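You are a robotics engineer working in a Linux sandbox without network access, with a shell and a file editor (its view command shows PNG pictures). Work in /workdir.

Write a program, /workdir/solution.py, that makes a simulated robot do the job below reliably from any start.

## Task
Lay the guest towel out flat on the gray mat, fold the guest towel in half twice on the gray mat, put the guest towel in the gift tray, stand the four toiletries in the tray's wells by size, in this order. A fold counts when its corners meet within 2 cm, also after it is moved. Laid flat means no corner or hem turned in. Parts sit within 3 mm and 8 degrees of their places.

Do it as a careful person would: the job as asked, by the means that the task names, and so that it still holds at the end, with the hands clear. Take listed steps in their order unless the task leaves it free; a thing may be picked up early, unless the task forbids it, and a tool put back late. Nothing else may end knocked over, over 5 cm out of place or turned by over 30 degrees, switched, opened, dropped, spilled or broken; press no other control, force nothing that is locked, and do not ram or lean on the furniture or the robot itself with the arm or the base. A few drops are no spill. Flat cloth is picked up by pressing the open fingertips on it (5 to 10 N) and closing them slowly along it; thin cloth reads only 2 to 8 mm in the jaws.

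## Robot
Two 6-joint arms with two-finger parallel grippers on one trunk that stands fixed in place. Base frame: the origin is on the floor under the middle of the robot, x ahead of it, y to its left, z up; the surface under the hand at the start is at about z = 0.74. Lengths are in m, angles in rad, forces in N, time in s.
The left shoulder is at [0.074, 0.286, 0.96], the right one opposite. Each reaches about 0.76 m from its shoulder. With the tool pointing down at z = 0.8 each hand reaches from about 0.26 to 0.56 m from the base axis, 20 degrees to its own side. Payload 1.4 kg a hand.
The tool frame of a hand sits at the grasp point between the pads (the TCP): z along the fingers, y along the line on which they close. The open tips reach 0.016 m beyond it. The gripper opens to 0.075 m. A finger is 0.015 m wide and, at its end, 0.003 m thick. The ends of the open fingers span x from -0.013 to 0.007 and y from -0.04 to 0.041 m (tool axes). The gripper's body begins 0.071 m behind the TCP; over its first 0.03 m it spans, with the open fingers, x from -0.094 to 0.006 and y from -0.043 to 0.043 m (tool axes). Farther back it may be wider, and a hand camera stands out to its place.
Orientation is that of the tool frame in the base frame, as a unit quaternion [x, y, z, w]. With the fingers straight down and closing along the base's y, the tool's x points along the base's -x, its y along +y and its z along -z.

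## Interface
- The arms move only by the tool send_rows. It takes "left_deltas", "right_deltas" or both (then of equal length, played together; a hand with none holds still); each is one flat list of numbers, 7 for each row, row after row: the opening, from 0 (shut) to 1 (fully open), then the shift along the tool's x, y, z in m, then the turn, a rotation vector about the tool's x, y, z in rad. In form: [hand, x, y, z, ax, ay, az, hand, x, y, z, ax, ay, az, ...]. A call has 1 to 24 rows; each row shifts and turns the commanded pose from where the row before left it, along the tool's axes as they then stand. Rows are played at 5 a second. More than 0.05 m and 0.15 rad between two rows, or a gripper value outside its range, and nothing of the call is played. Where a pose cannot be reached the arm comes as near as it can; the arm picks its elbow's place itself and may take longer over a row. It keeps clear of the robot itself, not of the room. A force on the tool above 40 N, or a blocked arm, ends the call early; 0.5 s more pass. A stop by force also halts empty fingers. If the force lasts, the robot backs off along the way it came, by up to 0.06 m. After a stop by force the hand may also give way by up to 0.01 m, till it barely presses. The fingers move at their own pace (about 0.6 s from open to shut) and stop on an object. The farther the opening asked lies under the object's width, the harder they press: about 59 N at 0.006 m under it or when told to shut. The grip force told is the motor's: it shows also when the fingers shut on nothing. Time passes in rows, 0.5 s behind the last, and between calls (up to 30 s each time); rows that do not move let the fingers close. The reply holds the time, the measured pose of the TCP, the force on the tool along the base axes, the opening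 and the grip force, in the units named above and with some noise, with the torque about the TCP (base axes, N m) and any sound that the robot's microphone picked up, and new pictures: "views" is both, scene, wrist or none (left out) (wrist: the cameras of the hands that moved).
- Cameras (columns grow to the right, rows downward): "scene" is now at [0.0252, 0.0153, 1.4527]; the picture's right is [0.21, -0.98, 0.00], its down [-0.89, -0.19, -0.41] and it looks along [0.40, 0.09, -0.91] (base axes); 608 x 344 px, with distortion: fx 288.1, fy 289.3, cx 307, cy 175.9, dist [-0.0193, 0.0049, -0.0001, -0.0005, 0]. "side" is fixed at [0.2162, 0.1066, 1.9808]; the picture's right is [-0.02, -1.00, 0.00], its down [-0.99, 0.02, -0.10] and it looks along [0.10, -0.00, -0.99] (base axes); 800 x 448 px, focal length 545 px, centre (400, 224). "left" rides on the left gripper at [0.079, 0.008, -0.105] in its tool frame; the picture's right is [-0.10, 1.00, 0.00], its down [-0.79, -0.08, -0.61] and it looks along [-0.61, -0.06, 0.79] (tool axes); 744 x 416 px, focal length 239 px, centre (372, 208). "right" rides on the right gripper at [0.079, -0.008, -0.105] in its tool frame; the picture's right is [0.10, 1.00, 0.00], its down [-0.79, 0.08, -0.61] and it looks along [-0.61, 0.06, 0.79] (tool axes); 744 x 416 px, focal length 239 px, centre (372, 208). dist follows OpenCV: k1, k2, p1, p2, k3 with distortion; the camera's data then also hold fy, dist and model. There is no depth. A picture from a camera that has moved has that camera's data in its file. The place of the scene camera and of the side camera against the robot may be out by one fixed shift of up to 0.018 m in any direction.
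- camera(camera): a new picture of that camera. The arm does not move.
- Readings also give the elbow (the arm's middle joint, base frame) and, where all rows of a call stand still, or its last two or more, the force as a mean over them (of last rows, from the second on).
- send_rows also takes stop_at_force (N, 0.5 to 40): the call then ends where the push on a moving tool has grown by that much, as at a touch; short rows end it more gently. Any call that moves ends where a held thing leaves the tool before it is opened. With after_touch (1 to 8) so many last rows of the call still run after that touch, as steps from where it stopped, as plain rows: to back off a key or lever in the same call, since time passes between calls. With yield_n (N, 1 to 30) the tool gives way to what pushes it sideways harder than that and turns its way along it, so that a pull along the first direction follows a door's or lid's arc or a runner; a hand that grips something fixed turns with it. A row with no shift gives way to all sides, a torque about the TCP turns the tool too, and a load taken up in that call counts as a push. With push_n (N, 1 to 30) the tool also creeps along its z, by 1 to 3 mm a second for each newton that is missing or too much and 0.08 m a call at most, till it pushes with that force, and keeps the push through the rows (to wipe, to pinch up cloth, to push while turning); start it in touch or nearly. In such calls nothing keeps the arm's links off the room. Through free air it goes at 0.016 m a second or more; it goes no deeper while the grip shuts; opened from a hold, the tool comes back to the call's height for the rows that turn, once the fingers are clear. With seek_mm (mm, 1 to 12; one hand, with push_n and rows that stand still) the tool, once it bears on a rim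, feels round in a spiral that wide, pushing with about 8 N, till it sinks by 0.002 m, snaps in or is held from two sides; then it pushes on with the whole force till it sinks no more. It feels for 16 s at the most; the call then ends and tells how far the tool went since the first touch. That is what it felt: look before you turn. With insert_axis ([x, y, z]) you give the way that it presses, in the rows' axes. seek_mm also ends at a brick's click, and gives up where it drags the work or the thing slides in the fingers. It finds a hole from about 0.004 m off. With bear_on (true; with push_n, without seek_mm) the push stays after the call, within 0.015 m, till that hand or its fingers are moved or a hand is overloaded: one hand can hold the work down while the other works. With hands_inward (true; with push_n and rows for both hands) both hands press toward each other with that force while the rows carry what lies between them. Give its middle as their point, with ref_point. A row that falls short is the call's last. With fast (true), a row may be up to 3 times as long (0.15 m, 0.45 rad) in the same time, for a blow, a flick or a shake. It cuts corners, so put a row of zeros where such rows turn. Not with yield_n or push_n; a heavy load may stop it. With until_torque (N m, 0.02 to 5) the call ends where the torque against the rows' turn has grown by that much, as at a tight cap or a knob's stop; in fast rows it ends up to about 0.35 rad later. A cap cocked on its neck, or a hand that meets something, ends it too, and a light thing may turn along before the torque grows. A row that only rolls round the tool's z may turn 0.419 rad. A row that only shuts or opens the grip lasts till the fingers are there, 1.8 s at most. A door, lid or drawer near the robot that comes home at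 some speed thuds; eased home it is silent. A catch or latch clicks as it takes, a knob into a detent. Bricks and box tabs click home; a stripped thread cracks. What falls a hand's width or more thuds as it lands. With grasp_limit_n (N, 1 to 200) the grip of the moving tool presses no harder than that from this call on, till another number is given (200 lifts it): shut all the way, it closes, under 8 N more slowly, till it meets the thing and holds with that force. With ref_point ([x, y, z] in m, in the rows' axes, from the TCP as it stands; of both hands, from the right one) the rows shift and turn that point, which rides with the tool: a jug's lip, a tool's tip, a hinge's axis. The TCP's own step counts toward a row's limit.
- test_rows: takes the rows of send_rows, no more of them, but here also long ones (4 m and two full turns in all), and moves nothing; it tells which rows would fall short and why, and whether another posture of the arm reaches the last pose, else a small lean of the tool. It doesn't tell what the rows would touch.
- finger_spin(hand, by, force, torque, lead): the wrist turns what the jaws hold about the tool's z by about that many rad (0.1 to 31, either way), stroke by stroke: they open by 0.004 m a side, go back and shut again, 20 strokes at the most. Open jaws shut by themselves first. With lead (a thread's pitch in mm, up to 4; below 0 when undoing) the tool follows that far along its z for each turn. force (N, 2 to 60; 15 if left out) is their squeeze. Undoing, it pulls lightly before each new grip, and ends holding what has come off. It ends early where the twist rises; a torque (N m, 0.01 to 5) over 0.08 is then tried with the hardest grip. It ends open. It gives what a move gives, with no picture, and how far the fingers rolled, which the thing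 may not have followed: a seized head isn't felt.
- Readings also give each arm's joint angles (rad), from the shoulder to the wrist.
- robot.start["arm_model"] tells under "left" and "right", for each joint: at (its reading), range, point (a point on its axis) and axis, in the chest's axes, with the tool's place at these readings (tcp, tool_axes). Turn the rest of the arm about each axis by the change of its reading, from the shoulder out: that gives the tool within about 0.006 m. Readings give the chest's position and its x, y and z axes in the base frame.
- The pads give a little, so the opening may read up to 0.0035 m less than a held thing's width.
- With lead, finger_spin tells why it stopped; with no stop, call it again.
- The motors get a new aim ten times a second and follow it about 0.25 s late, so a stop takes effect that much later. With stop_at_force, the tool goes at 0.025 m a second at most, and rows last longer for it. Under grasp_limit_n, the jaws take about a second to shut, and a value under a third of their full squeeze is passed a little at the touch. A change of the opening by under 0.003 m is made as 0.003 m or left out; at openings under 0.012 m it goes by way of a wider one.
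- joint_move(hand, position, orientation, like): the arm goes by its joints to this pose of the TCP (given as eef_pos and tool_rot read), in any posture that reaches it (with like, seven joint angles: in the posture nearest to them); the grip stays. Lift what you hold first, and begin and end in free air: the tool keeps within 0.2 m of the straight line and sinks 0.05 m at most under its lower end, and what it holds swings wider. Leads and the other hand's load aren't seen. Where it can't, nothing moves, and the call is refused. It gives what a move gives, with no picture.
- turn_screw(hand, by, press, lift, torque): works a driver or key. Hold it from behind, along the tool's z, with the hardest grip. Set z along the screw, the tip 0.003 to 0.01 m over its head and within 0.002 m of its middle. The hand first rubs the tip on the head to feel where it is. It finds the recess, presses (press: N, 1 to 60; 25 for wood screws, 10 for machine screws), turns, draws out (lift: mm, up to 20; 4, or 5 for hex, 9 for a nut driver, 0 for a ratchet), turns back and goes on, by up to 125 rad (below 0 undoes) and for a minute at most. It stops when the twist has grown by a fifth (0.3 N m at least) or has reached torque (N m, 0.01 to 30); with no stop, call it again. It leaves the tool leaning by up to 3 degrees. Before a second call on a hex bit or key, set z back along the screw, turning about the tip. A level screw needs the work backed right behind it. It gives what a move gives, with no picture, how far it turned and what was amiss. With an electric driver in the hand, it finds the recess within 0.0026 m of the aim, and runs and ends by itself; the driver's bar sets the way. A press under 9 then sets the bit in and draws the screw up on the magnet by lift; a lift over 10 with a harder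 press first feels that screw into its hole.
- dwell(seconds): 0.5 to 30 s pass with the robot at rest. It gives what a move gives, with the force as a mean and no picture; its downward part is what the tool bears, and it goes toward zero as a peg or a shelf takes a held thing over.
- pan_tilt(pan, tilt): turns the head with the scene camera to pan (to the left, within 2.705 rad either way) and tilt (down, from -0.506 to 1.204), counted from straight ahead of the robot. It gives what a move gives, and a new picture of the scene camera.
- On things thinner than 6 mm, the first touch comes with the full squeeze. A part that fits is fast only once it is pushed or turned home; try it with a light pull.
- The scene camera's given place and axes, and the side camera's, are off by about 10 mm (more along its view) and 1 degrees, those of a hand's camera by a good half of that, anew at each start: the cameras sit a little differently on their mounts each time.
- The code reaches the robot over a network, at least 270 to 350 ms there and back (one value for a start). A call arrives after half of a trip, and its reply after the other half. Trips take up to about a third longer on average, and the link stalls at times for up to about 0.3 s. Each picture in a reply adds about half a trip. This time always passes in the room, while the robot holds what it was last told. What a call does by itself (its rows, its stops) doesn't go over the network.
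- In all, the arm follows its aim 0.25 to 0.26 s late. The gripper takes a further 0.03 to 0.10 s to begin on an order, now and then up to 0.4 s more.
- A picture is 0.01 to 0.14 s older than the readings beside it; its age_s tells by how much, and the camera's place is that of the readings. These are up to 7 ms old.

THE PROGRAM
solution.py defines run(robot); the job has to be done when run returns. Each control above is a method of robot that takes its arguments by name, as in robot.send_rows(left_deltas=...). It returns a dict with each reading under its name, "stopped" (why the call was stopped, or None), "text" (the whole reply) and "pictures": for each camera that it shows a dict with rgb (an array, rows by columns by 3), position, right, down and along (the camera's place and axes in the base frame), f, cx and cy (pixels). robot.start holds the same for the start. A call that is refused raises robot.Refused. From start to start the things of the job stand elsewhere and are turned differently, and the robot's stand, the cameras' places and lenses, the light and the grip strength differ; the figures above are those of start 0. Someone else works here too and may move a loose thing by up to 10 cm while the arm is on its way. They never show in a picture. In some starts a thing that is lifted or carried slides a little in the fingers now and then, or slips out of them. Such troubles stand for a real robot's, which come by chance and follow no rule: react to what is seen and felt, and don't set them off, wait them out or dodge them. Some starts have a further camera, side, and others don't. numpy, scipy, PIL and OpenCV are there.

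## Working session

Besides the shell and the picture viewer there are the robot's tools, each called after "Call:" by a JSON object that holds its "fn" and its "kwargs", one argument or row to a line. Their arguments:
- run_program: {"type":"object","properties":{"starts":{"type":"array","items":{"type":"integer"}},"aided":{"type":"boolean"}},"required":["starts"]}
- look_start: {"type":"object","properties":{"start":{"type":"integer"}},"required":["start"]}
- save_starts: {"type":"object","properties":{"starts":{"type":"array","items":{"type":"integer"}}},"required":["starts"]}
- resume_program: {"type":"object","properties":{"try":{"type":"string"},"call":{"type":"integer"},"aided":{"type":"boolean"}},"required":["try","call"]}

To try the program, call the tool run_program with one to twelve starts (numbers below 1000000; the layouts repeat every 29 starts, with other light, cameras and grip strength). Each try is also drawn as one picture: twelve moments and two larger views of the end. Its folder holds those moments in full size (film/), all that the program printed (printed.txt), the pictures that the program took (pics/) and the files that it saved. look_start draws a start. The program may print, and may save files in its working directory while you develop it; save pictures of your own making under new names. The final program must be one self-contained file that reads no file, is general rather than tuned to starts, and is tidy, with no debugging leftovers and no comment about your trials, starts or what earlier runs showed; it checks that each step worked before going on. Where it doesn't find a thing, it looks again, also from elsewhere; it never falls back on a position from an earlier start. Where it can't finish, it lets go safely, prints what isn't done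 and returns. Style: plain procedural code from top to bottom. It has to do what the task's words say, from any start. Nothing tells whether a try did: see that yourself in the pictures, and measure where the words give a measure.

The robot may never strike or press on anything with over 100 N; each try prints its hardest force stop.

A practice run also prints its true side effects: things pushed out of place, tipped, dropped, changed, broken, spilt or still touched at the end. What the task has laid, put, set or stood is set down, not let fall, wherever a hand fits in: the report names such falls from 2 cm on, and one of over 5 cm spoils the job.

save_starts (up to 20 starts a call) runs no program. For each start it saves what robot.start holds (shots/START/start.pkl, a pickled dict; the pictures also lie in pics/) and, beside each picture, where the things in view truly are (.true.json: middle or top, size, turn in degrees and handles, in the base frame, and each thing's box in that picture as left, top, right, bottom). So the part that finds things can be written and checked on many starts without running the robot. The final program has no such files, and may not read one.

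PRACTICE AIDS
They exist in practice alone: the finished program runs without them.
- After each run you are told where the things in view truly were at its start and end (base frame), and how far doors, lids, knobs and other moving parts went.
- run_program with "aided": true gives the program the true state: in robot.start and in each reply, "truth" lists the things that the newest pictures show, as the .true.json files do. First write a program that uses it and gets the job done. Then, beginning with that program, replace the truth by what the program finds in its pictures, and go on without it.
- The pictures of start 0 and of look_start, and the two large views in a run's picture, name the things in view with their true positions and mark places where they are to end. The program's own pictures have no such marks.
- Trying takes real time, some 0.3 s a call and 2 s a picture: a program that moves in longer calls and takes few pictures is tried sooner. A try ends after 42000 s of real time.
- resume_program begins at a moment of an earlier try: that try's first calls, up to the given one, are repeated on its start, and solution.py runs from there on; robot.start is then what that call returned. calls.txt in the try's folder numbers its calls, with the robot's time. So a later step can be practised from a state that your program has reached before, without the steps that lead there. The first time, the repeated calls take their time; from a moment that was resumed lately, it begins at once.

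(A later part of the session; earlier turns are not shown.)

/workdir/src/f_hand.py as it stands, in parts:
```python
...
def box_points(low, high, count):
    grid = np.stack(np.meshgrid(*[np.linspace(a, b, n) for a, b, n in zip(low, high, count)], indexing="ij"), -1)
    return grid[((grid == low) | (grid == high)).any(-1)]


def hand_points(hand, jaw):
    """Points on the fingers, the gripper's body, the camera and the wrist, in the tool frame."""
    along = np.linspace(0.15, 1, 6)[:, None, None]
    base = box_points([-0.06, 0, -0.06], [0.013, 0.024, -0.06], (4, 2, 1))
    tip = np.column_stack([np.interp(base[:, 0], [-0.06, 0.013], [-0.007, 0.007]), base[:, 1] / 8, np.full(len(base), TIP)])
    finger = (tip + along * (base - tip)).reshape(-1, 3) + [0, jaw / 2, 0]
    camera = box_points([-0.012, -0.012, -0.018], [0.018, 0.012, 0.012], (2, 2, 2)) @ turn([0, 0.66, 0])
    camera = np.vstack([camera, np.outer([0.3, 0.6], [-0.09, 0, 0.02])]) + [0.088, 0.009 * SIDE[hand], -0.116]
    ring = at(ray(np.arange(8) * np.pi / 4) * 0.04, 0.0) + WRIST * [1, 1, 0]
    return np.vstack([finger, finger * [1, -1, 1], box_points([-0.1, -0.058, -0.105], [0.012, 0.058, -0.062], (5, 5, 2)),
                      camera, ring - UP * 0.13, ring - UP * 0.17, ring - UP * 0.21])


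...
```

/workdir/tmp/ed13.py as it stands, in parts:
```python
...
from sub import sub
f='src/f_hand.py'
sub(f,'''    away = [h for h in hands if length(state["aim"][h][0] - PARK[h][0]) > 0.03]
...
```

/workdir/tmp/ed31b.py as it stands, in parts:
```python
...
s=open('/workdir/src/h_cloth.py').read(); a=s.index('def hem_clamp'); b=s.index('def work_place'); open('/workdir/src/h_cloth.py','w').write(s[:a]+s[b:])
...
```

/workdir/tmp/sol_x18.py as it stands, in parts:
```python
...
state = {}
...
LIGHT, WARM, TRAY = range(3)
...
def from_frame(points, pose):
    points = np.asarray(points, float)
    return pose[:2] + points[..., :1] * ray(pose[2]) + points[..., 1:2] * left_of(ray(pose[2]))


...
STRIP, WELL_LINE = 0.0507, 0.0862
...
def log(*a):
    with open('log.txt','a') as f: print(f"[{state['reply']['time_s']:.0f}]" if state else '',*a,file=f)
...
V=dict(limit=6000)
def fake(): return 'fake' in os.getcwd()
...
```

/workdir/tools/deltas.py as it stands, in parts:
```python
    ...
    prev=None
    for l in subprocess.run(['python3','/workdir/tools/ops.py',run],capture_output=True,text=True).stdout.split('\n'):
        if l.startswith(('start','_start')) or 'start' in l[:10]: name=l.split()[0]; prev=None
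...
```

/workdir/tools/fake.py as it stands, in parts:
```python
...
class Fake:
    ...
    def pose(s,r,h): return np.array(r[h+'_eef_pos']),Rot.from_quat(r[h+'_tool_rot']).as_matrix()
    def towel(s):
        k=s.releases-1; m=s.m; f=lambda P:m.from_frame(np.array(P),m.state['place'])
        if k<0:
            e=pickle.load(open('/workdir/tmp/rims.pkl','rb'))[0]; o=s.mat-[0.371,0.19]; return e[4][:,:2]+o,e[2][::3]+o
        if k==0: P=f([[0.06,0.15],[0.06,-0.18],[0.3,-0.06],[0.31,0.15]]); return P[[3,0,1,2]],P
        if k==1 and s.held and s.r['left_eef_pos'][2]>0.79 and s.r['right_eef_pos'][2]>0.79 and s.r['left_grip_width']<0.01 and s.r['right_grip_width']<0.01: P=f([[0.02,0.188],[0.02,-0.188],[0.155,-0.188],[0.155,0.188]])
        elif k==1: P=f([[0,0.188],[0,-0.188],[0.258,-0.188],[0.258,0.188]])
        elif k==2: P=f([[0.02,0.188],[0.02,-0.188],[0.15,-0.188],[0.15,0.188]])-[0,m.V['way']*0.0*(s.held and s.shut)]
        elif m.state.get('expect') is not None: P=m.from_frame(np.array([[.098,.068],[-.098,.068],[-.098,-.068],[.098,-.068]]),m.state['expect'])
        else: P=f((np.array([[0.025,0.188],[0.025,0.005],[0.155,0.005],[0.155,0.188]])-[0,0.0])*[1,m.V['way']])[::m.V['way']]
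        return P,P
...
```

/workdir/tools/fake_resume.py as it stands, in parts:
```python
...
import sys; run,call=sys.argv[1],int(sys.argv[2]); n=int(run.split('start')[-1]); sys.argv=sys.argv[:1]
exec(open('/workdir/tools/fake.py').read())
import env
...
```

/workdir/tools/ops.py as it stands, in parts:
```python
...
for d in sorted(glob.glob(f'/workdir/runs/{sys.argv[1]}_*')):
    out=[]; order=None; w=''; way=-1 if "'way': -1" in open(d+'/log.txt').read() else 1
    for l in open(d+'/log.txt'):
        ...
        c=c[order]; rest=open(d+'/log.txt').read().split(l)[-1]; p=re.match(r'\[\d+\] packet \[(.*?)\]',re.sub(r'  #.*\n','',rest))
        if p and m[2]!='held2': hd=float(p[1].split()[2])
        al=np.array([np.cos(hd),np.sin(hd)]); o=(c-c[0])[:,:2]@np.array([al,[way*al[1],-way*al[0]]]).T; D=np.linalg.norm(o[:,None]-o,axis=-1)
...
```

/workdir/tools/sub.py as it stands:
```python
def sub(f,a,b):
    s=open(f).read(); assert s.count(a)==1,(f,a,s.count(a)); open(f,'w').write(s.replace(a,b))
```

```bash
cd /workdir; sed -n 330,600p src/h_cloth.py; cat src/dev.py
```

```text
    options = []
    for tip in tips(rim, shown):
        looks = 0.8 * abs(tip["angle"] - 1.57) - 8 * length(tip["at"] - away) + 3 * tip["at"][0] + chance * DICE.random()
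        for side in (1, -1):
            grip = corner_clamp(tip, False, side)
            options.append((looks + 0.3 * fit_turn("left", grip) + 0.3 * (side > 0), grip))
    cost, grip = min(options, key=lambda option: option[0], default=(np.inf, None))
    return grip if cost < 1.5 + chance else None


def anchor_for(middle):
    """Where a swung corner is best put down: well away from the heap, on its near right, and handy for the right hand."""
    place = state["place"]
    spots = from_frame(plan_grid(0.015, (0.0, -LONG / 2 - 0.06), (0.11, 0.0)).reshape(-1, 2), place)
    far, room = length(spots - middle), room_around(spots)
    cost = 6 * np.abs(spots[:, 0] - middle[0] + 0.09) + 30 * np.maximum(0.295 - far, 0) + 1.5 * np.maximum(far - 0.32, 0)
    cost += 15 * np.maximum(0.045 - room, 0) + 10 * (room < 0.025) + 6 * np.maximum(length(spots - arm_base("right")) - 0.54, 0)
    best = np.argsort(cost)[:8]
    cost = cost[best] + [0.6 * fit_turn("right", clamp(spot + [0.0, INSET], ray(place[2]), -1)) for spot in spots[best]]
    return np.append(spots[best[cost.argmin()]], place[2] + 0.2)


def swing(grip, middle, low):
    """Open the heap by the held corner, which ends within the right hand's reach; returns where, or None.

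    Low, the corner peels the heap open over its far side; otherwise the towel is hung up and trailed out."""
    top = from_frame([0.13, LONG / 2 + 0.07], state["place"])
    anchor = anchor_for(middle if low else top)
    end = landing(from_frame([INSET, 0.0], anchor), left_of(ray(anchor[2])), -grip["side"] if low else 1, play=0.9)
    log("anchor", anchor, anchor[:2] - middle, fit_turn("left", end), end["turn"])
    start, first, last = aimed_tip("left")[:2], aimed_angles("left")[0], unwound("left", end["spot"], end["turn"])[0]
    if low:
        out, over = middle[0] + 0.09, min(anchor[1], middle[1] - 0.28)
        stops = [((start + [out, start[1] - 0.03]) / 2, 0.075), ([out, start[1] - 0.04], 0.1), ([out - 0.01, (start[1] + over) / 2 - 0.03], 0.1),
                 ([out - 0.04, over], 0.1), (from_frame([0.05, -0.005], anchor), 0.08)]
        yaws = np.linspace(first, last, 6)
    else:
        stops = [(start + (top - start) * run, z) for run, z in ((0.2, 0.14), (0.5, 0.26), (0.8, 0.37))] + [(top, 0.46)] * 6
        stops += [(top + (end["spot"] - top) * run, z) for run, z in ((0.06, 0.405), (0.26, 0.305), (0.55, 0.18), (0.85, 0.07))]
        yaws = [first, (first + bearing("left", start)) / 2] + [bearing("left", xy) for xy, _ in stops[1:-1]] + [last]
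    track = [(at(xy, CLOTH_TOP + z), (yaw, 0.0, 3.2 * max(z - 0.11, 0))) for (xy, z), yaw in zip([(start, 0.035)] + stops, yaws)]
    if not carry({"left": track + [hover(end, 0.01, 0.025, 0.2)]}, 0.03):
        return None
    move({"left": [clamp_step(end, 0.0, UP * 0.012, 3)]})
    set_down({"left": end})
    return anchor[:2]


def hem_pairs(rim, shown, corner):
    """Pairs of the rim's tips, in the rim's order, each with a doubt that they end a long hem.

    Where a corner is known to lie, its hems may still be gathered into pleats."""
    found, pairs = tips(rim, shown), []

    def run(a, b):
        return (b["index"] - a["index"]) % len(rim) * 0.002

    def short_hem(a, b):
        square = max(a["angle"], b["angle"]) < 1.95
        return square and 0.2 < length(b["at"] - a["at"]) < SHORT + 0.01 and 0.225 < run(a, b) < SHORT + 0.028 and bow(rim, a["at"], b["at"]) < 0.03
    for a in found:
        for b in found:
            chord = b["at"] - a["at"]
            known = corner is not None and min(length(tip["at"] - corner) for tip in (a, b)) < 0.07
            if 0.13 < length(chord) < LONG + 0.07 and run(a, b) < 0.5 and (known or not short_hem(a, b)):
                beside = any(short_hem(c, a) or short_hem(b, c) for c in found)
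                doubt = 4 * sum(max(tip["angle"] - 1.85, 0) for tip in (a, b)) - 0.7 * beside + (-0.5 if known else 0.9 * (corner is not None))
                doubt += (3 if known else 6 if beside else 20) * max(0.3 - run(a, b), 0)
                doubt += 12 * max(run(a, b) - 0.41, 0) + 15 * max(length(chord) - LONG, 0)
                aligned = a["on"] @ unit(chord), -b["back"] @ unit(chord)
                doubt += 4 * (1 - max(aligned))
                doubt += sum(4 * max(2.1 - c["angle"], 0) for c in found if 0 < run(a, c) < run(a, b))
                bulge = ((a["at"] - np.roll(rim, -a["index"], 0)[:int(run(a, b) / 0.002)]) @ left_of(unit(chord))).max()
                crossing = min(aligned) > 0.96 and max(a["angle"], b["angle"]) < 1.9 and 0.315 < length(chord) < LONG + 0.01
                pairs.append((min(doubt + 25 * max(bulge - 0.05, 0), 0.6 if crossing else np.inf), a, b))
    return pairs


def hem_grips(rim, a, b, near, inset, doubled):
    """Grips for both hands on the hem between two tips; on doubled cloth they take the top layer alone."""
    clean = bow(rim, a["at"], b["at"]) < 0.025 and length(a["at"] - b["at"]) > LONG - 0.04
    grips = {}
    for hand, tip in (("right", b if near else a), ("left", a if near else b)):
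        wide = clean and not doubled and (tip["angle"] < 1.62 or hand == "right")
        grips[hand] = corner_clamp(tip, tip is a, -1 if near else 1, inset if wide else INSET, 0.034 if doubled else DEPTH)
        if doubled:
            grips[hand].update(rise=V["thin"], floor=MAT_TOP + 2 * LAYER - V["thin"])
    return grips


def helpful_shift(rim, grips):
    """A shift of the towel that brings grips within the hands' reach and room, or None."""
    shifts = np.array([[0, 5], [0, -5], [-5, 0], [4, 0], [-4, 6], [-4, -6], [4, 6], [0, 10], [0, -10], [-9, 0], [-7, 9], [-7, -9]]) / 100
    for shift in shifts:
        if room_around(rim + shift).min() > min(room_around(rim).min(), 0.03) - 0.002 and (rim + shift)[:, 0].min() > 0.2:
            if all(fit_turn(h, {**grip, "spot": grip["spot"] + 0.8 * shift}) < 5 for h, grip in grips.items()):
                return shift
    return None


def long_hem(rim, shown, corner, far_doubt, inset, doubled):
    """Grips for both hands on what looks like the corners of a long hem, or None, and the shift that the towel needs for them.

    A far doubt below zero doubts near hems."""
    pairs = [(doubt + max(far_doubt * np.sign(b["at"][1] - a["at"][1]), 0), a, b) for doubt, a, b in hem_pairs(rim, shown, corner)]
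    beyond = []
    for doubt, a, b in sorted((pair for pair in pairs if pair[0] < max(1.5, far_doubt - 0.5)), key=lambda pair: pair[0])[:4]:
        run = unit(b["at"] - a["at"])[1]
        for near in [run < 0] + [run >= 0] * int(abs(run) < 0.45):
            grips = hem_grips(rim, a, b, near, inset, doubled)
            cost = sum(fit_turn(h, grip) for h, grip in grips.items())
            log("pair", true_pair(a["at"], b["at"]), round(doubt, 2), round(cost, 2), length(a["at"] - b["at"]), [g["inset"] for g in grips.values()], a["angle"], b["angle"])
            if cost < 10:
                return grips, None
            beyond.append(grips)
    for grips in beyond[:2]:
        shift = helpful_shift(rim, grips)
        if shift is not None:
            return grips, shift
    return None, None


def draw_along(rim, shift):
    """Shift a crumpled towel by its leading side, so that the rest follows."""
    spots, within = depths(rim)
    offsets = spots - rim.mean(0)
    slide(spots[np.argmax(offsets @ unit(shift) - 0.5 * np.abs(offsets @ left_of(unit(shift))) + 4 * np.minimum(within, 0.035)
                          - 2 * np.maximum(0.27 - spots[:, 0] - min(shift[0], 0), 0) + 2 * np.minimum(room_around(spots + shift), 0.06))], shift)


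def take_anew(hand, grips):
    """Find a corner that has shifted in the hand's own picture, and grip it there."""
    grip = grips[hand]
    if not travel({hand: (at(grip["spot"], 0.82), grip["turn"] * [1, 0, 0] + [0, 0, grip["turn"][1]])}, JAW, "wrist"):
        return False
    rim, shown = outline(seen(hand), grip["corner"], 0.11, 0.002)
    near = [] if rim is None else [tip for tip in tips(rim, shown) if length(tip["at"] - grip["corner"]) < 0.06]
    log("anew", hand, len(near))
    if near:
        grips[hand] = corner_clamp(min(near, key=lambda tip: tip["angle"]), grip["onward"], grip["side"], grip["inset"])
    return bool(near) and take({hand: grips[hand]}, rim)


def take_both(grips, rim):
    """Grip a hem with both hands; where its ends lie close, the left one first draws its end out of the right one's way."""
    def taken(hands):
        return take({h: grips[h] for h in hands}, rim) or all(holding(h) or take_anew(h, grips) for h in hands)
    apart = grips["left"]["spot"] - grips["right"]["spot"]
    if length(apart) > 0.25:
        return taken(HANDS)
    if not taken(["left"]):
        return False
    tip, angles = aimed_tip("left"), aimed_angles("left") * [1, 0, 1]
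    aside = tip[:2] + unit(unit(apart) + [0, 1]) * (0.27 - length(apart))
    return carry({"left": [(tip + UP * 0.025, angles), (at(aside, 0.79), angles)]}, 0.03) and taken(["right"])


def spread(held):
    """With a long hem in both hands: hang the towel, draw the hem taut, and lay the towel down toward the robot."""
    place, hang, lifts = state["place"], SHORT - DEPTH, {}
    sideways = {h: SIDE[h] * (LONG / 2 - grip["inset"] - 0.001) for h, grip in held.items()}
    for hand, grip in held.items():
        start, first = aimed_tip(hand), aimed_angles(hand) * [1, 0, 1]
        top, wish = from_frame([0.1, sideways[hand] - SIDE[hand] * 0.018], place), np.array([place[2] + np.pi / 2, 0, first[2]])
        lifts[hand] = [(at(start[:2] + (top - start[:2]) * run - grip["inward"] * back, max(MAT_TOP + z, start[2])), first + (wish - first) * run)
                       for run, back, z in ((0.0, 0.01, 0.025), (0.4, 0.035, 0.07), (0.8, 0.02, 0.18), (1, 0.0, 0.29), (1, 0.0, 0.29))]
    if not carry(lifts, 0.035, DEV_SCENE):
        return False
    sideways = {h: sideways[h] - SIDE[h] * 0.018 for h in HANDS}
    for stage in range(7):
        if stage:
            sideways = {h: sideways[h] + (SIDE[h] * 0.009 if stage < 3 else 0.018 * (h == "left")) for h in HANDS}
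            move({h: [air_step(h, at(from_frame([0.1, sideways[h]], place), lift[-1][0][2]), lift[-1][1], rows=2), step()]
                  for h, lift in lifts.items()})
        lacking = sideways["left"] - sideways["right"] - length(fingertip("left") - fingertip("right"))
        log("stretch", stage, lacking)
        if lacking > (0.014 if stage < 2 else 0.008) or not all(holding(h) for h in HANDS):
            sideways = {h: sideways[h] - SIDE[h] * max(lacking / 2 - 0.003, 0) for h in HANDS}
            break
    tw("hung1")
    grips = {h: landing(from_frame([0.0, sideways[h]], place), ray(place[2]), -1) for h in HANDS}
    for drag in (0.05, 0.035, 0.02, 0.005):
        costs = [steady_tilt(h, grip, lambda grip: laying(grip, hang, drag)) for h, grip in grips.items()]
        if max(costs) < 10:
            break
    log("spread", lacking, drag, costs, [g["turn"] for g in grips.values()])
    tracks = {h: laying(grip, hang, drag) for h, grip in grips.items()}
    if not carry({h: track[:1] * 4 + track[1:] for h, track in tracks.items()}, 0.028):
        return False
    poise(grips)
    set_down(grips)
    return True


def lay_flat(lies):
    """Open the towel out until it lies flat at the work place; returns its rim, or None. It lies "heaped", "doubled" or "anyhow"."""
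    best, spreads, stalled, swings, shifts, misses, corner = 0.0, 0, 0, 0, 0, 0, None
    for attempt in range(45):
        rim, shown = towel_outline()
        tw("look")
        uneven, opened, middle = unevenness(rim, shown, np.array([SHORT, LONG])), area(rim) / (LONG * SHORT), rim.mean(0)
        astray = np.abs(in_frame(middle, state["place"]) - [SHORT / 2, 0]).max()
        log("uneven", uneven, opened, lies, spreads, stalled, round(astray, 3))
        if uneven.max() < 1 and astray < 0.04 and box_distance(in_frame(rim, state["mat"]), MAT).max() < 0.002:
            return rim
        if spent() > 1:
            break
        if misses > 2 or (room_around(rim) < -0.005).mean() > 0.35:
            fetch(rim)
            let_go()
            lies, misses, corner = "anyhow", 0, None
            continue
        if lies == "heaped" and not attempt:
            anchor = anchor_for(middle)[:2]
            crowded = max(0.3 - length(anchor - middle), 0) + max(0.055 - room_around(anchor), 0)
            if crowded > 0.02:
                slide(middle, ray(state["place"][2] + np.pi / 2) * min(crowded + 0.01, 0.09))
                continue
        if opened > best + 0.03:
            best, stalled = opened, 0
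        doubled = lies == "doubled" and opened < 0.62 and not swings
        if doubled:
            far_doubt = 2.0 if spreads else -2.0
        elif not spreads:
            far_doubt = 3.0 if lies == "heaped" and swings == 1 else 0.3
        else:
            far_doubt = -0.8 if stalled % 2 or opened < 0.6 and not stalled else 0.5
        promising = opened > 0.42 and stalled < 2 + doubled + 3 * ramp(opened, 0.6, 0.9) and (swings or lies != "heaped" or opened > 0.68)
        grips, shift = long_hem(rim, shown, corner, far_doubt, 0.045 + 0.02 * (stalled > 1), doubled) if promising else (None, None)
        if shift is not None and shifts < 2:
            draw_along(rim, shift)
            shifts, corner = shifts + 1, None if corner is None else corner + shift
            continue
        if grips and shift is None:
            done = take_both(grips, rim) and spread(grips)
            spreads, stalled, corner = spreads + done, stalled + 1, None if done or stalled else corner
            if not done and holding("left") and not holding("right") and aimed_tip("left")[2] > 0.82:
                log("LOST")
                open_hands(["right"])
                park(["right"])
                corner = swing(grips["left"], middle, False)
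                best, spreads, swings = 0.0, 0, swings + 1
        else:
            grip = free_corner(rim, shown, middle if corner is None else corner, 0.7 * (attempt > 1))
            corner = swing(grip, middle, lies == "heaped" and not swings) if grip and take({"left": grip}, rim) else None
            done = corner is not None
            best, spreads, swings = 0.0, 0, swings + done
        shifts, misses = 0, 0 if done else misses + 1
        if not done:
            log("MISS")
            let_go()
    return None

# ---- DEV
import os, pickle, time as _time
np.set_printoptions(precision=4,suppress=True,linewidth=200)
def startno(): return int(os.getcwd().split('start')[-1].split('_')[0])
def log(*a):
    with open('log.txt','a') as f: print(f"[{state['reply']['time_s']:.0f}]" if state else '',*a,file=f)
class Spy:
    def __init__(s,robot):
        os.makedirs('pics',exist_ok=True); s.r=robot; s.start=robot.start; s.Refused=robot.Refused; s.seen=set(os.listdir('pics')); s.n=0; s.t0=_time.time(); s.truth=robot.start.get('truth'); s.known={}; s.note(s.truth)
        s.rec('start',{},robot.start,sorted(f for f in s.seen if f.endswith('png')))
    def note(s,t):
        for th in (t if isinstance(t,list) else t['things']) if t else []:
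            if 'centre' in th: s.known[th['name']]=th
    def rec(s,name,kw,r,files):
        d={k:v for k,v in r.items() if k!='pictures'}
        d['pictures']={c:{k:v for k,v in p.items() if k!='rgb'} for c,p in (r.get('pictures') or {}).items()}
        with open('trace.pkl','ab') as f: pickle.dump(dict(n=s.n,call=name,kw=kw,reply=d,files=files,real=_time.time()-s.t0,aim=dict(state.get('aim',{})),mount=dict(state.get('mount',{})),st={k:state.get(k) for k in ('error','head','cast','mat','mount','tray','solids','things')}),f)
    def __getattr__(s,name):
        fn=getattr(s.r,name)
        def call(**kw):
            r=fn(**kw); s.n+=1
            now=set(os.listdir('pics')); files=sorted(f for f in now-s.seen if f.endswith('png')); s.seen=now
            s.rec(name,kw,r,files)
            if r.get('truth'): s.truth=r['truth']; s.note(s.truth)
            hs=[h for h in HANDS if h+'_deltas' in kw]
            with open('log.txt','a') as f:
                print(f"  #{s.n} t={r.get('time_s')} real={_time.time()-s.t0:.0f} {name}",{k:(len(v)//7 if 'deltas' in k else v) for k,v in kw.items()},
                  *[f"{h[0]} {r[h+'_eef_pos']} F{r[h+'_ft_force']} w{r[h+'_grip_width']} g{r[h+'_finger_force']}" for h in hs if h+'_eef_pos' in r],(r.get('stopped') or '')[:90],['NOTE '+l[:170] for l in r['text'].split('\n') if 'out of reach' in l or 'leant' in l or 'sound' in l or 'thud' in l] or '',files,file=f)
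            return r
        return call
def true_thing(name): return state['robot'].known.get(name)
def tw(tag=''):
    T=true_thing('guest towel')
    if T is None: log(tag,'no towel'); return state.get('T')
    c=np.array(T['own_corners']); state['T']=c
    log(tag,'TOWEL',c.tolist(),'open',T['lies_open'],'top',T['top_z'],'edges',np.round(np.linalg.norm(c-np.roll(c,-1,0),axis=1),3),'diag',np.round(np.linalg.norm(c[:2]-c[2:],axis=1),3))
    return c
def truth_solids():
    t,b=true_thing('gift tray'),true_thing('black prep board')
    if t: state['tray']=np.array([*t['centre'][:2],np.radians(t['yaw'])]); state['solids'].update(tray_solids(state['tray']))
    state['solids']['board']=(np.array([*b['centre'][:2],np.radians(b['yaw']+90)]) if b else state['mat']+[-0.01,-0.28,0],BOARD_HALF,0,BOARD_TOP)
    for k in ['hand cream pot','bath salts tube','rose oil vial','balm stick']:
        t=true_thing(k)
        if t: state['solids'][k]=(np.array([*t['centre'][:2],0]),np.zeros(2),max(t['size'][:2])/2,t['foot_top_z'][1])
def next_job():
    import json,fcntl
    with open('/workdir/tmp/queue.json','r+') as f:
        fcntl.flock(f,fcntl.LOCK_EX); q=json.load(f); job=q.pop(0); f.seek(0); f.truncate(); json.dump(q,f)
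    return job
def restore(run):
    t=state['reply']['time_s']; tr=[]
    with open(f'/workdir/runs/{run}/trace.pkl','rb') as f:
        while True:
            try: tr.append(pickle.load(f))
            except EOFError: break
    k=min(range(len(tr)-1),key=lambda k:abs((tr[k]['reply'].get('time_s') or -9)-t))
    state.update({a:b for a,b in tr[k+1]['st'].items() if b is not None}); state['aim']=tr[k+1]['aim']
    state['sent']={h:reading_for(h,*state['aim'][h]) for h in HANDS}
    state['jaw']={h:(0.0 if grip_width(h)<0.015 else min(grip_width(h),JAW)) for h in HANDS}
    for e in tr[:k+1]: state['robot'].note(e['reply'].get('truth'))
    log('restored',run,tr[k]['n'],t,tr[k]['reply']['time_s'])
def play(legs,**k):
    return move({h:[l[h] for l in legs] for h in legs[0]},**k)
NAMES={'pot':'hand cream pot','tube':'bath salts tube','vial':'rose oil vial','balm':'balm stick'}
def off_truth(name,foot,axes):
    t=true_thing(NAMES[name])
    return 'no truth' if t is None else f"off {np.round((foot+axes[:,2]*TOILETRIES[name][4]/2-t['centre'])*1000,1)} tilt {np.degrees(np.arccos(min(axes[2,2],1))):.0f}/{t['tilt']}"
def truth_in_well(name):
    t,y=true_thing(NAMES[name]),true_thing('gift tray')
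    if t is None or y is None: return 'no truth'
    return f"TRUE {np.round((t['centre'][:2]-from_frame([WELL_LINE,WELLS[name][0]],np.array([*y['centre'][:2],np.radians(y['yaw'])])))*1000,1)} z {t['foot_top_z'][0]} tilt {t['tilt']}"
def true_pair(a,b):
    if state.get('T') is None: return '??'
    return ''.join('ABCD'[d.argmin()] if d.min()<0.02 else '-' for d in [length(state['T'][:,:2]-p) for p in (a,b)])
def dev_late(): return state['reply']['time_s']>state.get('late',1e9)
```

```bash
cd /workdir; cat > tmp/e1.py <<'E'
import sys; sys.path.insert(0,'tools')
from sub import sub
sub('src/f_hand.py','''    finger = (tip + along * (base - tip)).reshape(-1, 3) + [0, jaw / 2, 0]
''','''    finger = np.vstack([(tip + along * (base - tip)).reshape(-1, 3), [-0.09, 0.028, -0.06]]) + [0, jaw / 2, 0]
''')
sub('src/f_hand.py','base = box_points([-0.06, 0, -0.06], [0.013, 0.024, -0.06], (4, 2, 1))','base = box_points([-0.06, 0, -0.06], [0.013, 0.026, -0.06], (4, 2, 1))')
sub('src/f_hand.py','box_points([-0.1, -0.058, -0.105], [0.012, 0.058, -0.062], (5, 5, 2))','box_points([-0.097, -0.046, -0.105], [0.009, 0.046, -0.069], (5, 5, 2))')
sub('tools/fake.py',"-[0,m.V['way']*0.0*(s.held and s.shut)]","")
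sub('tools/fake.py',"*[1,m.V['way']])[::m.V['way']]","*[1,-1])[::-1]")
E
python tmp/e1.py; cat tools/build.sh; tools/build.sh a_base b_move c_see d_survey e_tray f_hand g_towel h_cloth i_fold j_things k_wells l_main dev x17; (python tmp/land.py $(seq 0 14) > tmp/l1.txt & python tmp/land.py $(seq 15 28) > tmp/l2.txt; wait); cat tmp/l1.txt tmp/l2.txt
```

```text
#!/bin/bash
cd /workdir; cat $(for n in "$@"; do echo src/$n.py; done) > solution.py; python -m py_compile solution.py && wc -l solution.py
2710 solution.py
 0 tray [ 0.4  -0.11 -1.57] best 0.9 r-1 c0.65 t0.12 | plan 1.6 l+1 c0.60 hd-3.1 s1.1 back 11.8 l -1.6 [1.2]
 1 tray [ 0.4   0.01 -1.57] best 0.9 l+1 c0.65 t0.00 | plan 1.0 l+1 c0.65 hd-3.1 s1.1 back 11.7 l -1.6 [0.9]
 2 tray [ 0.45 -0.04 -1.62] best 0.7 r-1 c0.65 t0.00 | plan 0.9 l+1 c0.70 hd3.1 s1.1 back 10.7 l -1.6 [1.2]
 3 tray [ 0.45 -0.04 -1.52] best 0.6 r-1 c0.65 t0.00 | plan 1.7 l+1 c0.55 hd-3.1 s0.75 back 12.4 l -1.6 [1.6]
 4 tray [ 0.42 -0.    0.03] best 0.1 l-1 c0.75 t0.00 | plan 12.1 r+1 c0.75 hd-1.5 -> [ 0.4   0.33 -3.61] 0.2 l-1 c0.75 s0.45 back 1.8 l -3.1 [1.8]
 5 tray [ 0.45 -0.   -1.57] best 0.7 r-1 c0.65 t0.00 | plan 1.4 l+1 c0.60 hd-3.1 s1.1 back 12.4 l -1.6 [0.9]
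 6 tray [ 0.5  -0.06 -1.57] best 0.7 r-1 c0.65 t0.00 | plan 1.4 l+1 c0.65 hd-3.1 s1.1 back 11.0 l -1.6 [1.2]
 7 tray [ 0.4  -0.11 -1.57] best 0.5 r-1 c0.65 t0.00 | plan 1.5 r-1 c0.65 hd-3.1 s0.45 back 11.8 l -1.6 [1.6]
 8 tray [ 0.4  -0.01 -1.57] best 0.6 r-1 c0.65 t0.00 | plan 1.3 l+1 c0.60 hd-3.1 s1.1 back 11.7 l -1.6 [0.9]
 9 tray [ 0.4  -0.11 -1.57] best 0.5 r-1 c0.65 t0.00 | plan 1.5 r-1 c0.65 hd-3.1 s0.45 back 12.6 l -1.6 [2.0]
10 tray [0.47 0.07 3.11] best 0.3 l-1 c0.75 t0.00 | plan 21.3 r+1 c0.75 hd-1.6 -> [ 0.4   0.39 -3.14] 0.4 l-1 c0.75 s0.45 back 1.4 l -3.1 [1.5]
11 tray [ 0.5  -0.06 -1.57] best 0.9 r-1 c0.65 t0.00 | plan 1.7 l+1 c0.60 hd-3.1 s1.1 back 12.5 r -3.1 [1.7]
12 tray [ 0.4   0.   -1.45] best 0.2 l+1 c0.75 t0.00 | plan 0.2 l+1 c0.75 hd-3.0 s0.45 back 0.1 l -1.6 [0.8]
13 tray [ 0.4  -0.06 -1.57] best 0.7 r-1 c0.65 t0.00 | plan 1.7 r-1 c0.65 hd-3.1 s0.75 back 13.0 r -3.1 [1.7]
14 tray [ 0.45 -0.01 -1.57] best 1.2 r-1 c0.60 t0.00 | plan 2.0 l+1 c0.55 hd-3.1 s0.75 back 15.1 l -1.6 [1.3]
15 tray [ 0.5   0.04 -1.57] best 1.0 r-1 c0.65 t0.00 | plan 1.5 l+1 c0.60 hd-3.1 s1.1 back 11.6 l -1.6 [1.0]
16 tray [ 0.49 -0.1  -3.11] best 0.7 l-1 c0.75 t0.00 | plan 13.3 r+1 c0.75 hd-1.5 -> [ 0.4   0.36 -3.61] 0.8 l-1 c0.75 s0.45 back 2.6 l -3.1 [1.6]
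17 tray [ 0.49 -0.06 -1.57] best 0.7 r-1 c0.65 t0.00 | plan 1.9 l+1 c0.60 hd-3.1 s0.75 back 12.1 r -3.1 [1.5]
18 tray [ 0.51  0.04 -3.02] best 0.4 l-1 c0.75 t0.00 | plan 28.1 r+1 c0.75 hd-1.4 -> [ 0.42  0.32 -3.61] 0.5 l-1 c0.75 s0.45 back 1.4 l -3.1 [1.4]
19 tray [ 0.49 -0.04 -1.55] best 1.2 r-1 c0.60 t0.00 | plan 1.6 l+1 c0.60 hd-3.1 s1.1 back 11.7 l -1.6 [1.2]
20 tray [ 0.5  -0.06 -1.57] best 0.7 r-1 c0.65 t0.00 | plan 1.4 l+1 c0.65 hd-3.1 s1.1 back 11.0 l -1.6 [1.2]
21 tray [ 0.52  0.04 -1.8 ] best 0.5 l-1 c0.70 t0.00 | plan 0.7 l+1 c0.70 hd2.9 s0.75 back 0.4 l -1.6 [0.9]
22 tray [ 0.53 -0.08 -1.57] best 0.4 r-1 c0.75 t0.00 | plan 0.8 l+1 c0.75 hd-3.1 s0.45 back 0.9 l -1.6 [1.3]
23 tray [ 0.4  -0.06 -1.57] best 0.5 r-1 c0.65 t0.00 | plan 1.6 r-1 c0.65 hd-3.1 s0.45 back 12.4 l -1.6 [1.7]
24 tray [ 0.45  0.05 -1.57] best 0.9 r-1 c0.65 t0.00 | plan 12.3 l+1 c0.65 hd-3.1 -> [ 0.34  0.34 -1.57] 1.7 l+1 c0.65 s0.75 back 12.2 l -1.6 [1.6]
25 tray [ 0.45  0.03 -2.71] best 0.2 l-1 c0.75 t0.00 | plan 13.8 l+1 c0.75 hd2.0 -> [ 0.4   0.38 -3.61] 0.3 l-1 c0.75 s0.45 back 1.6 l -3.1 [1.5]
26 tray [ 0.45 -0.06 -1.57] best 0.6 r-1 c0.65 t0.00 | plan 1.6 l+1 c0.60 hd-3.1 s1.1 back 11.9 l -1.6 [1.7]
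27 tray [ 0.45 -0.01 -1.57] best 0.7 r-1 c0.65 t0.00 | plan 1.8 r-1 c0.65 hd-3.1 s0.45 back 12.4 l -1.6 [1.5]
28 tray [0.45 0.03 2.93] best 0.3 l-1 c0.75 t0.00 | plan 14.7 r+1 c0.75 hd-1.8 -> [ 0.4   0.33 -3.61] 0.4 l-1 c0.75 s0.45 back 1.9 l -3.1 [1.5]
```

```bash
cd /workdir; cat > tmp/e2.py <<'E'
import sys; sys.path.insert(0,'tools')
from sub import sub
sub('tools/ops.py',"""way=-1 if "'way': -1" in open(d+'/log.txt').read() else 1""","""txt=open(d+'/log.txt').read(); new="'meet3'" in txt; way=-1 if new or "'way': -1" in txt else 1; pk=None""")
sub('tools/ops.py',"""        m=re.match(r"\\[\\d+\\] how (.*)",l)""","""        m=re.match(r'\\[\\d+\\] packet \\[(.*?)\\]',l)
        if m: pk=float(m[1].split()[2])
        m=re.match(r'\\[\\d+\\] (STATE .*|STRIP .*|FOLD \\S+|TRAY \\S+|FEEL \\[.*?\\]|ERROR|NOT FLAT|FLAT)',l)
        if m and new and out: out[-1]+=' | '+m[1]
        m=re.match(r"\\[\\d+\\] how (.*)",l)""")
sub('tools/ops.py',"""        if p and m[2]!='held2': hd=float(p[1].split()[2])""","""        if new: hd=pk
        elif p and m[2]!='held2': hd=float(p[1].split()[2])""")
sub('tools/ops.py',"(fold1|fold2|after (?!slide)\\w+)","(fold1|fold2|before unfold|after \\w+)")
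E
python tmp/e2.py; (PAT='STATE|ERROR|Error|line |plan|FEEL|TRAY|FOLD' timeout 280 python tools/fake.py 3132 3136 2>&1 | cut -c1-200 | tail -50)
```

```text
Not done: the towel isn't folded and in the tray, and the toiletries aren't in their wells
3132 ok sim 1004 calls 346 real 20
[122] STATE halved
[181] STATE folded
[188] FOLD 0.0038 (array([[-0.0035, -0.001 ],
[188] STATE ready
[192] plan 0.89 0.34
[196] STATE folded
[199] STATE halved
[199] STATE doubled
[1004] STATE anyhow
Not done: the towel isn't folded and in the tray, and the toiletries aren't in their wells
3136 ok sim 1007 calls 349 real 20
[122] STATE halved
[180] STATE folded
[186] FOLD 0.0038 (array([[-0.0058, -0.001 ],
[186] STATE ready
[189] plan 12.91 0.07
[206] plan 0.3 0.11
[210] STATE folded
[213] STATE halved
[213] STATE doubled
[1007] STATE anyhow
```

```bash
cd /workdir; cat src/g_towel.py
```

```text
# ---------------------------------------------------------------- seeing the towel

LONG, SHORT, CLOTH_TOP = 0.376, 0.258, 0.745


def cloth(view):
    glare = (view["rgb"][..., 2] > 245) * (view["yellow"] < -0.04)
    return ramp(np.maximum(-view["yellow"], 2.6 * view["red"] * glare), 0.12, 0.22) * (view["red"] > -0.05) * ~view["hidden"]


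def outline(view, centre, size, cell, z=CLOTH_TOP):
    """The rim of the largest patch of cloth around a place, anticlockwise, and which of its points are really seen."""
    grid = plan_grid(cell, centre - size, centre + size)
    pixels = project(view, at(grid, z))
    mask = grown(grown(sample(cloth(view), pixels) > 0.5, 1), -1)
    rims = cv2.findContours(mask.astype(np.uint8), cv2.RETR_EXTERNAL, cv2.CHAIN_APPROX_NONE)[0]
    rim = max(rims, key=cv2.contourArea)[:, 0, ::-1] if rims else []
    if len(rim) * cell < 0.08:
        return None, None
    blind = sample(view["hidden"], pixels, 1.0) > 0
    blind[[0, -1]] = blind[:, [0, -1]] = True
    points, shown = grid[rim[:, 0], rim[:, 1]], ~grown(blind, 3)[rim[:, 0], rim[:, 1]]
    run = np.append(0, np.cumsum(length(np.roll(points, -1, 0) - points)))
    even = np.searchsorted(run, np.arange(0, run[-1], 0.002)) % len(points)
    points, shown = points[even], shown[even]
    return (points, shown) if area(points) > 0 else (points[::-1], shown[::-1])


def area(rim):
    return 0.5 * (left_of(rim) * np.roll(rim, -1, 0)).sum()


def bends(rim, span):
    """Which way an anticlockwise rim runs on and back from each of its points, and the angle within."""
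    onward, back = unit(np.roll(rim, -span, 0) - rim), unit(np.roll(rim, span, 0) - rim)
    return onward, back, np.arctan2((left_of(onward) * back).sum(1), (onward * back).sum(1)) % (2 * np.pi)


def tips(rim, shown):
    """The rim's pointed places: where, their angle, and which way the rim runs on from them and back."""
    span = min(16, len(rim) // 5)
    angle = bends(rim, span)[2]
    sharpest = (angle == ndimage.minimum_filter1d(angle, span, mode="wrap")) & (angle < 2.3) & shown
    found = []
    for k in np.nonzero(sharpest)[0]:
        around = np.roll(rim, span + 2 - k, 0)[:2 * span + 5]
        on, back = unit(around[-3:].mean(0) - around[span + 5:span + 8].mean(0)), unit(around[:3].mean(0) - around[span - 3:span].mean(0))
        nose = around[span - 3:span + 8]
        found.append(dict(at=nose[np.argmin(nose @ (on + back))], angle=angle[k], index=k, on=on, back=back))
    return found


def towel_outline(thick=0.004):
    """The rim of the towel, which lies so thick, and which of its points are really seen; looks from elsewhere if it has to."""
    for view in other_views():
        rim, shown = outline(view, state["mat"][:2], 0.6, 0.002, MAT_TOP + thick)
        if rim is not None:
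            floor = ground(rim.mean(0))
            return (rim, shown) if floor == MAT_TOP else outline(view, state["mat"][:2], 0.6, 0.002, floor + thick)
    raise LookupError("the towel is not to be seen")


def drift(view, rim, spot, size, z=CLOTH_TOP):
    """How far a hand camera sees the cloth around a spot shifted from this rim; None where they don't match."""
    near, shown = outline(view, spot, size + 0.03, 0.0015, z)
    near = [] if near is None else near[shown & (length(near - spot) < size)]
    if len(near) < 15:
        return None
    tree, shift = cKDTree(np.vstack([rim, (rim + np.roll(rim, 1, 0)) / 2])), np.zeros(2)
    for cell, blur in ((0.003, 0.005), (0.0005, 0.003)):
        shifts = shift + plan_grid(cell, [-6 * cell] * 2, [6.5 * cell] * 2).reshape(-1, 2)
        match = np.exp(-0.5 * (tree.query(near - shifts[:, None])[0] / blur) ** 2).mean(1)
        shift = shifts[np.argmax(match - (length(shifts) / 0.05) ** 2)]
    return shift if match.max() > 0.35 else None


def bow(rim, a, b):
    """How far the rim strays from the straight line between two of its points."""
    first, last = (np.argmin(length(rim - p)) for p in (a, b))
    between = np.roll(rim, -first, 0)[:(last - first) % len(rim) + 1]
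    return np.abs((between - a) @ left_of(unit(b - a))).max()


def corners_of(rim):
    """Where the sides of a four-sided rim meet: near left, near right, far right, far left."""
    angle = wrap(np.radians(cv2.minAreaRect(rim.astype(np.float32))[2]), np.pi / 2)
    corners = []
    for k in np.argmax(rim @ ray(angle + np.pi * np.array([0.75, 1.25, 1.75, 0.25])).T, 0):
        around = np.roll(rim, -k, 0)
        sides = [cv2.fitLine(part.astype(np.float32), cv2.DIST_L2, 0, 1e-4, 1e-4)[:, 0] for part in (around[7:35], around[-34:-6])]
        normals = np.array([left_of(side[:2]) for side in sides])
        square = abs(np.linalg.det(normals)) > 0.7
        corners.append(np.linalg.solve(normals, [n @ side[2:] for n, side in zip(normals, sides)]) if square else rim[k])
    return np.array(corners, float)


def unevenness(rim, shown, size):
    """How far the rim is from a rectangle of this size (ahead, sideways); 1 is the limit."""
    corners = corners_of(rim)
    after = np.roll(corners, -1, 0)
    sides = length(after - corners) - np.tile(size[::-1] - 0.007, 2)
    diagonals = length(corners[:2] - corners[2:]) - length(size - 0.007)
    cut = cKDTree(rim).query(corners)[0]
    bows = [bow(rim, a, b) for a, b in zip(corners, after)]
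    return np.array([np.abs(sides).max() / 0.015, np.abs(diagonals).max() / 0.018, cut.max() / 0.0088, max(bows) / 0.016, 2.0 * (~shown).any()])


def corner_near(view, guess, ahead, outward, z):
    """Where a hand camera sees the corner that points ahead and outward, near a guess; None if it doesn't."""
    rim, shown = outline(view, guess, 0.09, 0.0015, z)
    if rim is None or not shown.any():
        return None
    a, b = ((rim[shown] - guess) @ np.column_stack([ahead, outward])).T
    tip = np.argmax(a + 0.6 * b)
    hem = a[(np.abs(b - b[tip] + 0.025) < 0.017) & (np.abs(a - a[tip]) < 0.012)]
    side = b[(np.abs(a - a[tip] + 0.017) < 0.01) & (np.abs(b - b[tip]) < 0.01)]
    return guess + ahead * np.median(hem) + outward * np.median(side) if min(len(hem), len(side)) > 3 else None


def edge_near(view, guess, ahead, outward, z):
    """Like corner_near, for a corner that is hidden: by the hem that runs up to it."""
    rim, shown = outline(view, guess - outward * 0.04, 0.09, 0.0015, z)
    a, b = ((rim[shown] - guess) @ np.column_stack([ahead, outward])).T if rim is not None else np.zeros((2, 0))
    on = (np.abs(a) < 0.035) & (np.abs(b + 0.047) < 0.035)
    if on.sum() < 12:
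        return None
    a, b = a[on], b[on]
    slope = ((a - a.mean()) * (b - b.mean())).sum() / (((b - b.mean()) ** 2).sum() + 0.002)
    return guess + ahead * np.median(a - slope * b)


def packet_pose(rim, expected):
    """The middle and heading of a four-sided rim, the heading nearest to an expected one, and half its length and width."""
    angle = expected + wrap(np.radians(cv2.minAreaRect(rim.astype(np.float32))[2]) - expected, np.pi / 2)
    low, high = np.percentile(in_frame(rim, np.array([0.0, 0.0, angle])), [2, 98], axis=0)
    return np.append(from_frame((low + high) / 2, np.array([0.0, 0.0, angle])), angle), (high - low) / 2


def steps_along(light):
    """How sharply a picture changes from row to row, along the straight piece that shows it best."""
    v, u = np.meshgrid(np.arange(-14, 15), np.arange(-14, 15))
    found = []
    for slope in np.linspace(-0.6, 0.6, 11):
        across, along = u * np.cos(slope) + v * np.sin(slope), v * np.cos(slope) - u * np.sin(slope)
        odd = across * np.exp(-0.5 * (across / 1.2) ** 2 - 0.5 * (along / 6) ** 2)
        found.append(np.abs(cv2.filter2D(light, -1, (2 * odd / np.abs(odd).sum()).astype(np.float32))))
    return np.max(found, 0)


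def corner_stack(view, guess, axes, z):
    """The top layer's corner and those that stick out from under it, along two outward axes, and how smooth the top is.

    None if the picture doesn't show them."""
    cell = 0.00075
    grid = plan_grid(cell, (-0.085, -0.085), (0.04, 0.04))
    pixels = project(view, at(guess + grid @ axes, z))
    on, blind = grown(grown(sample(cloth(view), pixels) > 0.5, 2), -2), sample(view["hidden"], pixels, 1.0) > 0
    if blind[length(grid + 0.008) < 0.02].any() or on.mean() < 0.15:
        return None
    light = sample(view["light"], pixels)
    steps = steps_along(light), steps_along(light.T.copy()).T
    strength = np.maximum(*steps)
    limit = max(0.012, 3 * np.percentile(strength[on], 25))
    labels = ndimage.label(grown(on & (strength < limit), -1))[0]
    top = labels == 1 + np.bincount(labels[(grid < -0.025).all(-1)], minlength=2)[1:].argmax()
    i, j = np.unravel_index(np.argmax(np.where(top, grid.sum(-1), -1)), top.shape)
    runs = steps[0][i:, max(j - 4, 0):j + 1].mean(1), steps[1][max(i - 4, 0):i + 1, j:].mean(0)
    corner = grid[i, j] + cell * np.array([np.argmax((run > limit) & (run >= np.roll(run, -1))) for run in runs])
    inner = (np.abs(grid - corner + 0.028) < 0.02).all(-1) & ~grown(blind, 8)
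    rim = max(cv2.findContours(grown(grown(on, -1), 1).astype(np.uint8), cv2.RETR_EXTERNAL, cv2.CHAIN_APPROX_NONE)[0], key=len)
    rim = grid[rim[:, 0, 1], rim[:, 0, 0]]
    rim = rim if area(rim) > 0 else rim[::-1]
    onward, back, angle = bends(rim, 7)
    sharp = (angle == ndimage.minimum_filter1d(angle, 7, mode="wrap")) & (angle < 2.15) & ((onward + back).max(1) < 0.2)
    outer = np.vstack([rim[sharp & (rim > -0.045).all(1)], rim[np.argmax(rim.sum(1))]])
    return np.vstack([corner + [0.0012, 0.0], outer - 0.001]), top[inner].sum() / max(inner.sum(), 300)


def widest(points):
    return length(points[:, None] - points).max()


def peek_at_stack(corner, axes, z):
    """Look down on stacked corners with a hand's camera; returns what corner_stack tells, or None."""
    middle, options = corner - 0.01 * axes.sum(0), []
    for hand in [h for h in HANDS if length(middle - arm_base(h)) < 0.68]:
        for extra, eye in ((0.0, (0.02, 0.02, 0.16)), (0.5, (0.02, 0.02, 0.19)), (0.6, (-0.01, 0.03, 0.17)), (0.6, (0.03, -0.01, 0.17))):
            goal, cost = peek_pose(hand, at(middle + eye[:2] @ axes, z + eye[2]), at(middle, z))
            options.append((cost + extra + 2 * length(middle - arm_base(hand)) + 0.3 * (hand == "right"), hand, goal))
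    for cost, hand, goal in sorted(options, key=lambda option: option[0])[:4]:
        park([other for other in HANDS if other != hand])
        if cost < 12 and travel({hand: goal}, JAW, "wrist"):
            found = corner_stack(seen(hand), corner, axes, z)
            dev_stack(found, corner, axes, cost)
            if found:
                return found
    return None
```

```bash
cd /workdir; cat > tmp/e3.py <<'E'
import sys; sys.path.insert(0,'tools')
from sub import sub
sub('tools/fake.py',"        elif m.state.get('expect') is not None: P=m.from_frame(np.array([[.098,.068],[-.098,.068],[-.098,-.068],[.098,-.068]]),m.state['expect'])",
"        elif s.latch() is not None: P=m.from_frame(np.array([[.098,.068],[-.098,.068],[-.098,-.068],[.098,-.068]]),s.latch())")
sub('tools/fake.py',"    def towel(s):","""    def latch(s):
        e=s.m.state.get('expect'); g=s.m.ground; cur=getattr(s,'pk',None)
        if e is not None and (getattr(s,'rel',4)!=s.releases or g(e[:2])==s.m.MAT_TOP and (cur is None or g(cur[:2])==s.m.MAT_TOP)): s.pk=e; s.rel=s.releases
        return getattr(s,'pk',None)
    def towel(s):""")
E
python tmp/e3.py; (PAT='STATE|ERROR|Error|line |plan|FEEL|TRAY|FOLD|call' timeout 280 python tools/fake.py 3161 3165 2>&1 | cut -c1-200 | tail -70)
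```

```text
Not done: the towel isn't folded and in the tray, and the toiletries aren't in their wells
3161 ok sim 1013 calls 346 real 19
[122] STATE halved
[181] STATE folded
[188] FOLD 0.0038 (array([[-0.0035, -0.001 ],
[188] STATE ready
[192] plan 0.73 0.3
[225] STATE in the tray
[232] TRAY 0.0034 (array([[-0.0028, -0.001 ],
[262] FEEL [3.9, 3.6, 3.5, 3.4] [[0.3786, -0.0923], [0.3446, -0.1163], [0.3366, -0.1243], [0.3296, -0.1313]]
[299] STATE askew
[330] STATE halved
[333] STATE doubled
[1013] STATE anyhow
Not done: the towel isn't folded and in the tray, and the toiletries aren't in their wells
3165 ok sim 1012 calls 352 real 21
[122] STATE halved
[180] STATE folded
[187] FOLD 0.0038 (array([[-0.0058, -0.001 ],
[187] STATE ready
[190] plan 12.16 0.07
[207] plan 0.2 0.07
[240] STATE in the tray
[247] TRAY 0.0028 (array([[ 0.0017, -0.004 ],
[276] FEEL [4.8, 5.1, 5.2, 5.2] [[0.3719, 0.0259], [0.3469, 0.0591], [0.3386, 0.0669], [0.3314, 0.0736]]
[313] STATE askew
[361] STATE halved
[364] STATE doubled
[1012] STATE anyhow
```

```bash
cd /workdir; rm -rf tmp/src_032; cp -r src tmp/src_032; df -h /workdir | tail -1
```

```text
/dev/vda        252G  4.1G   78G   5% /
```

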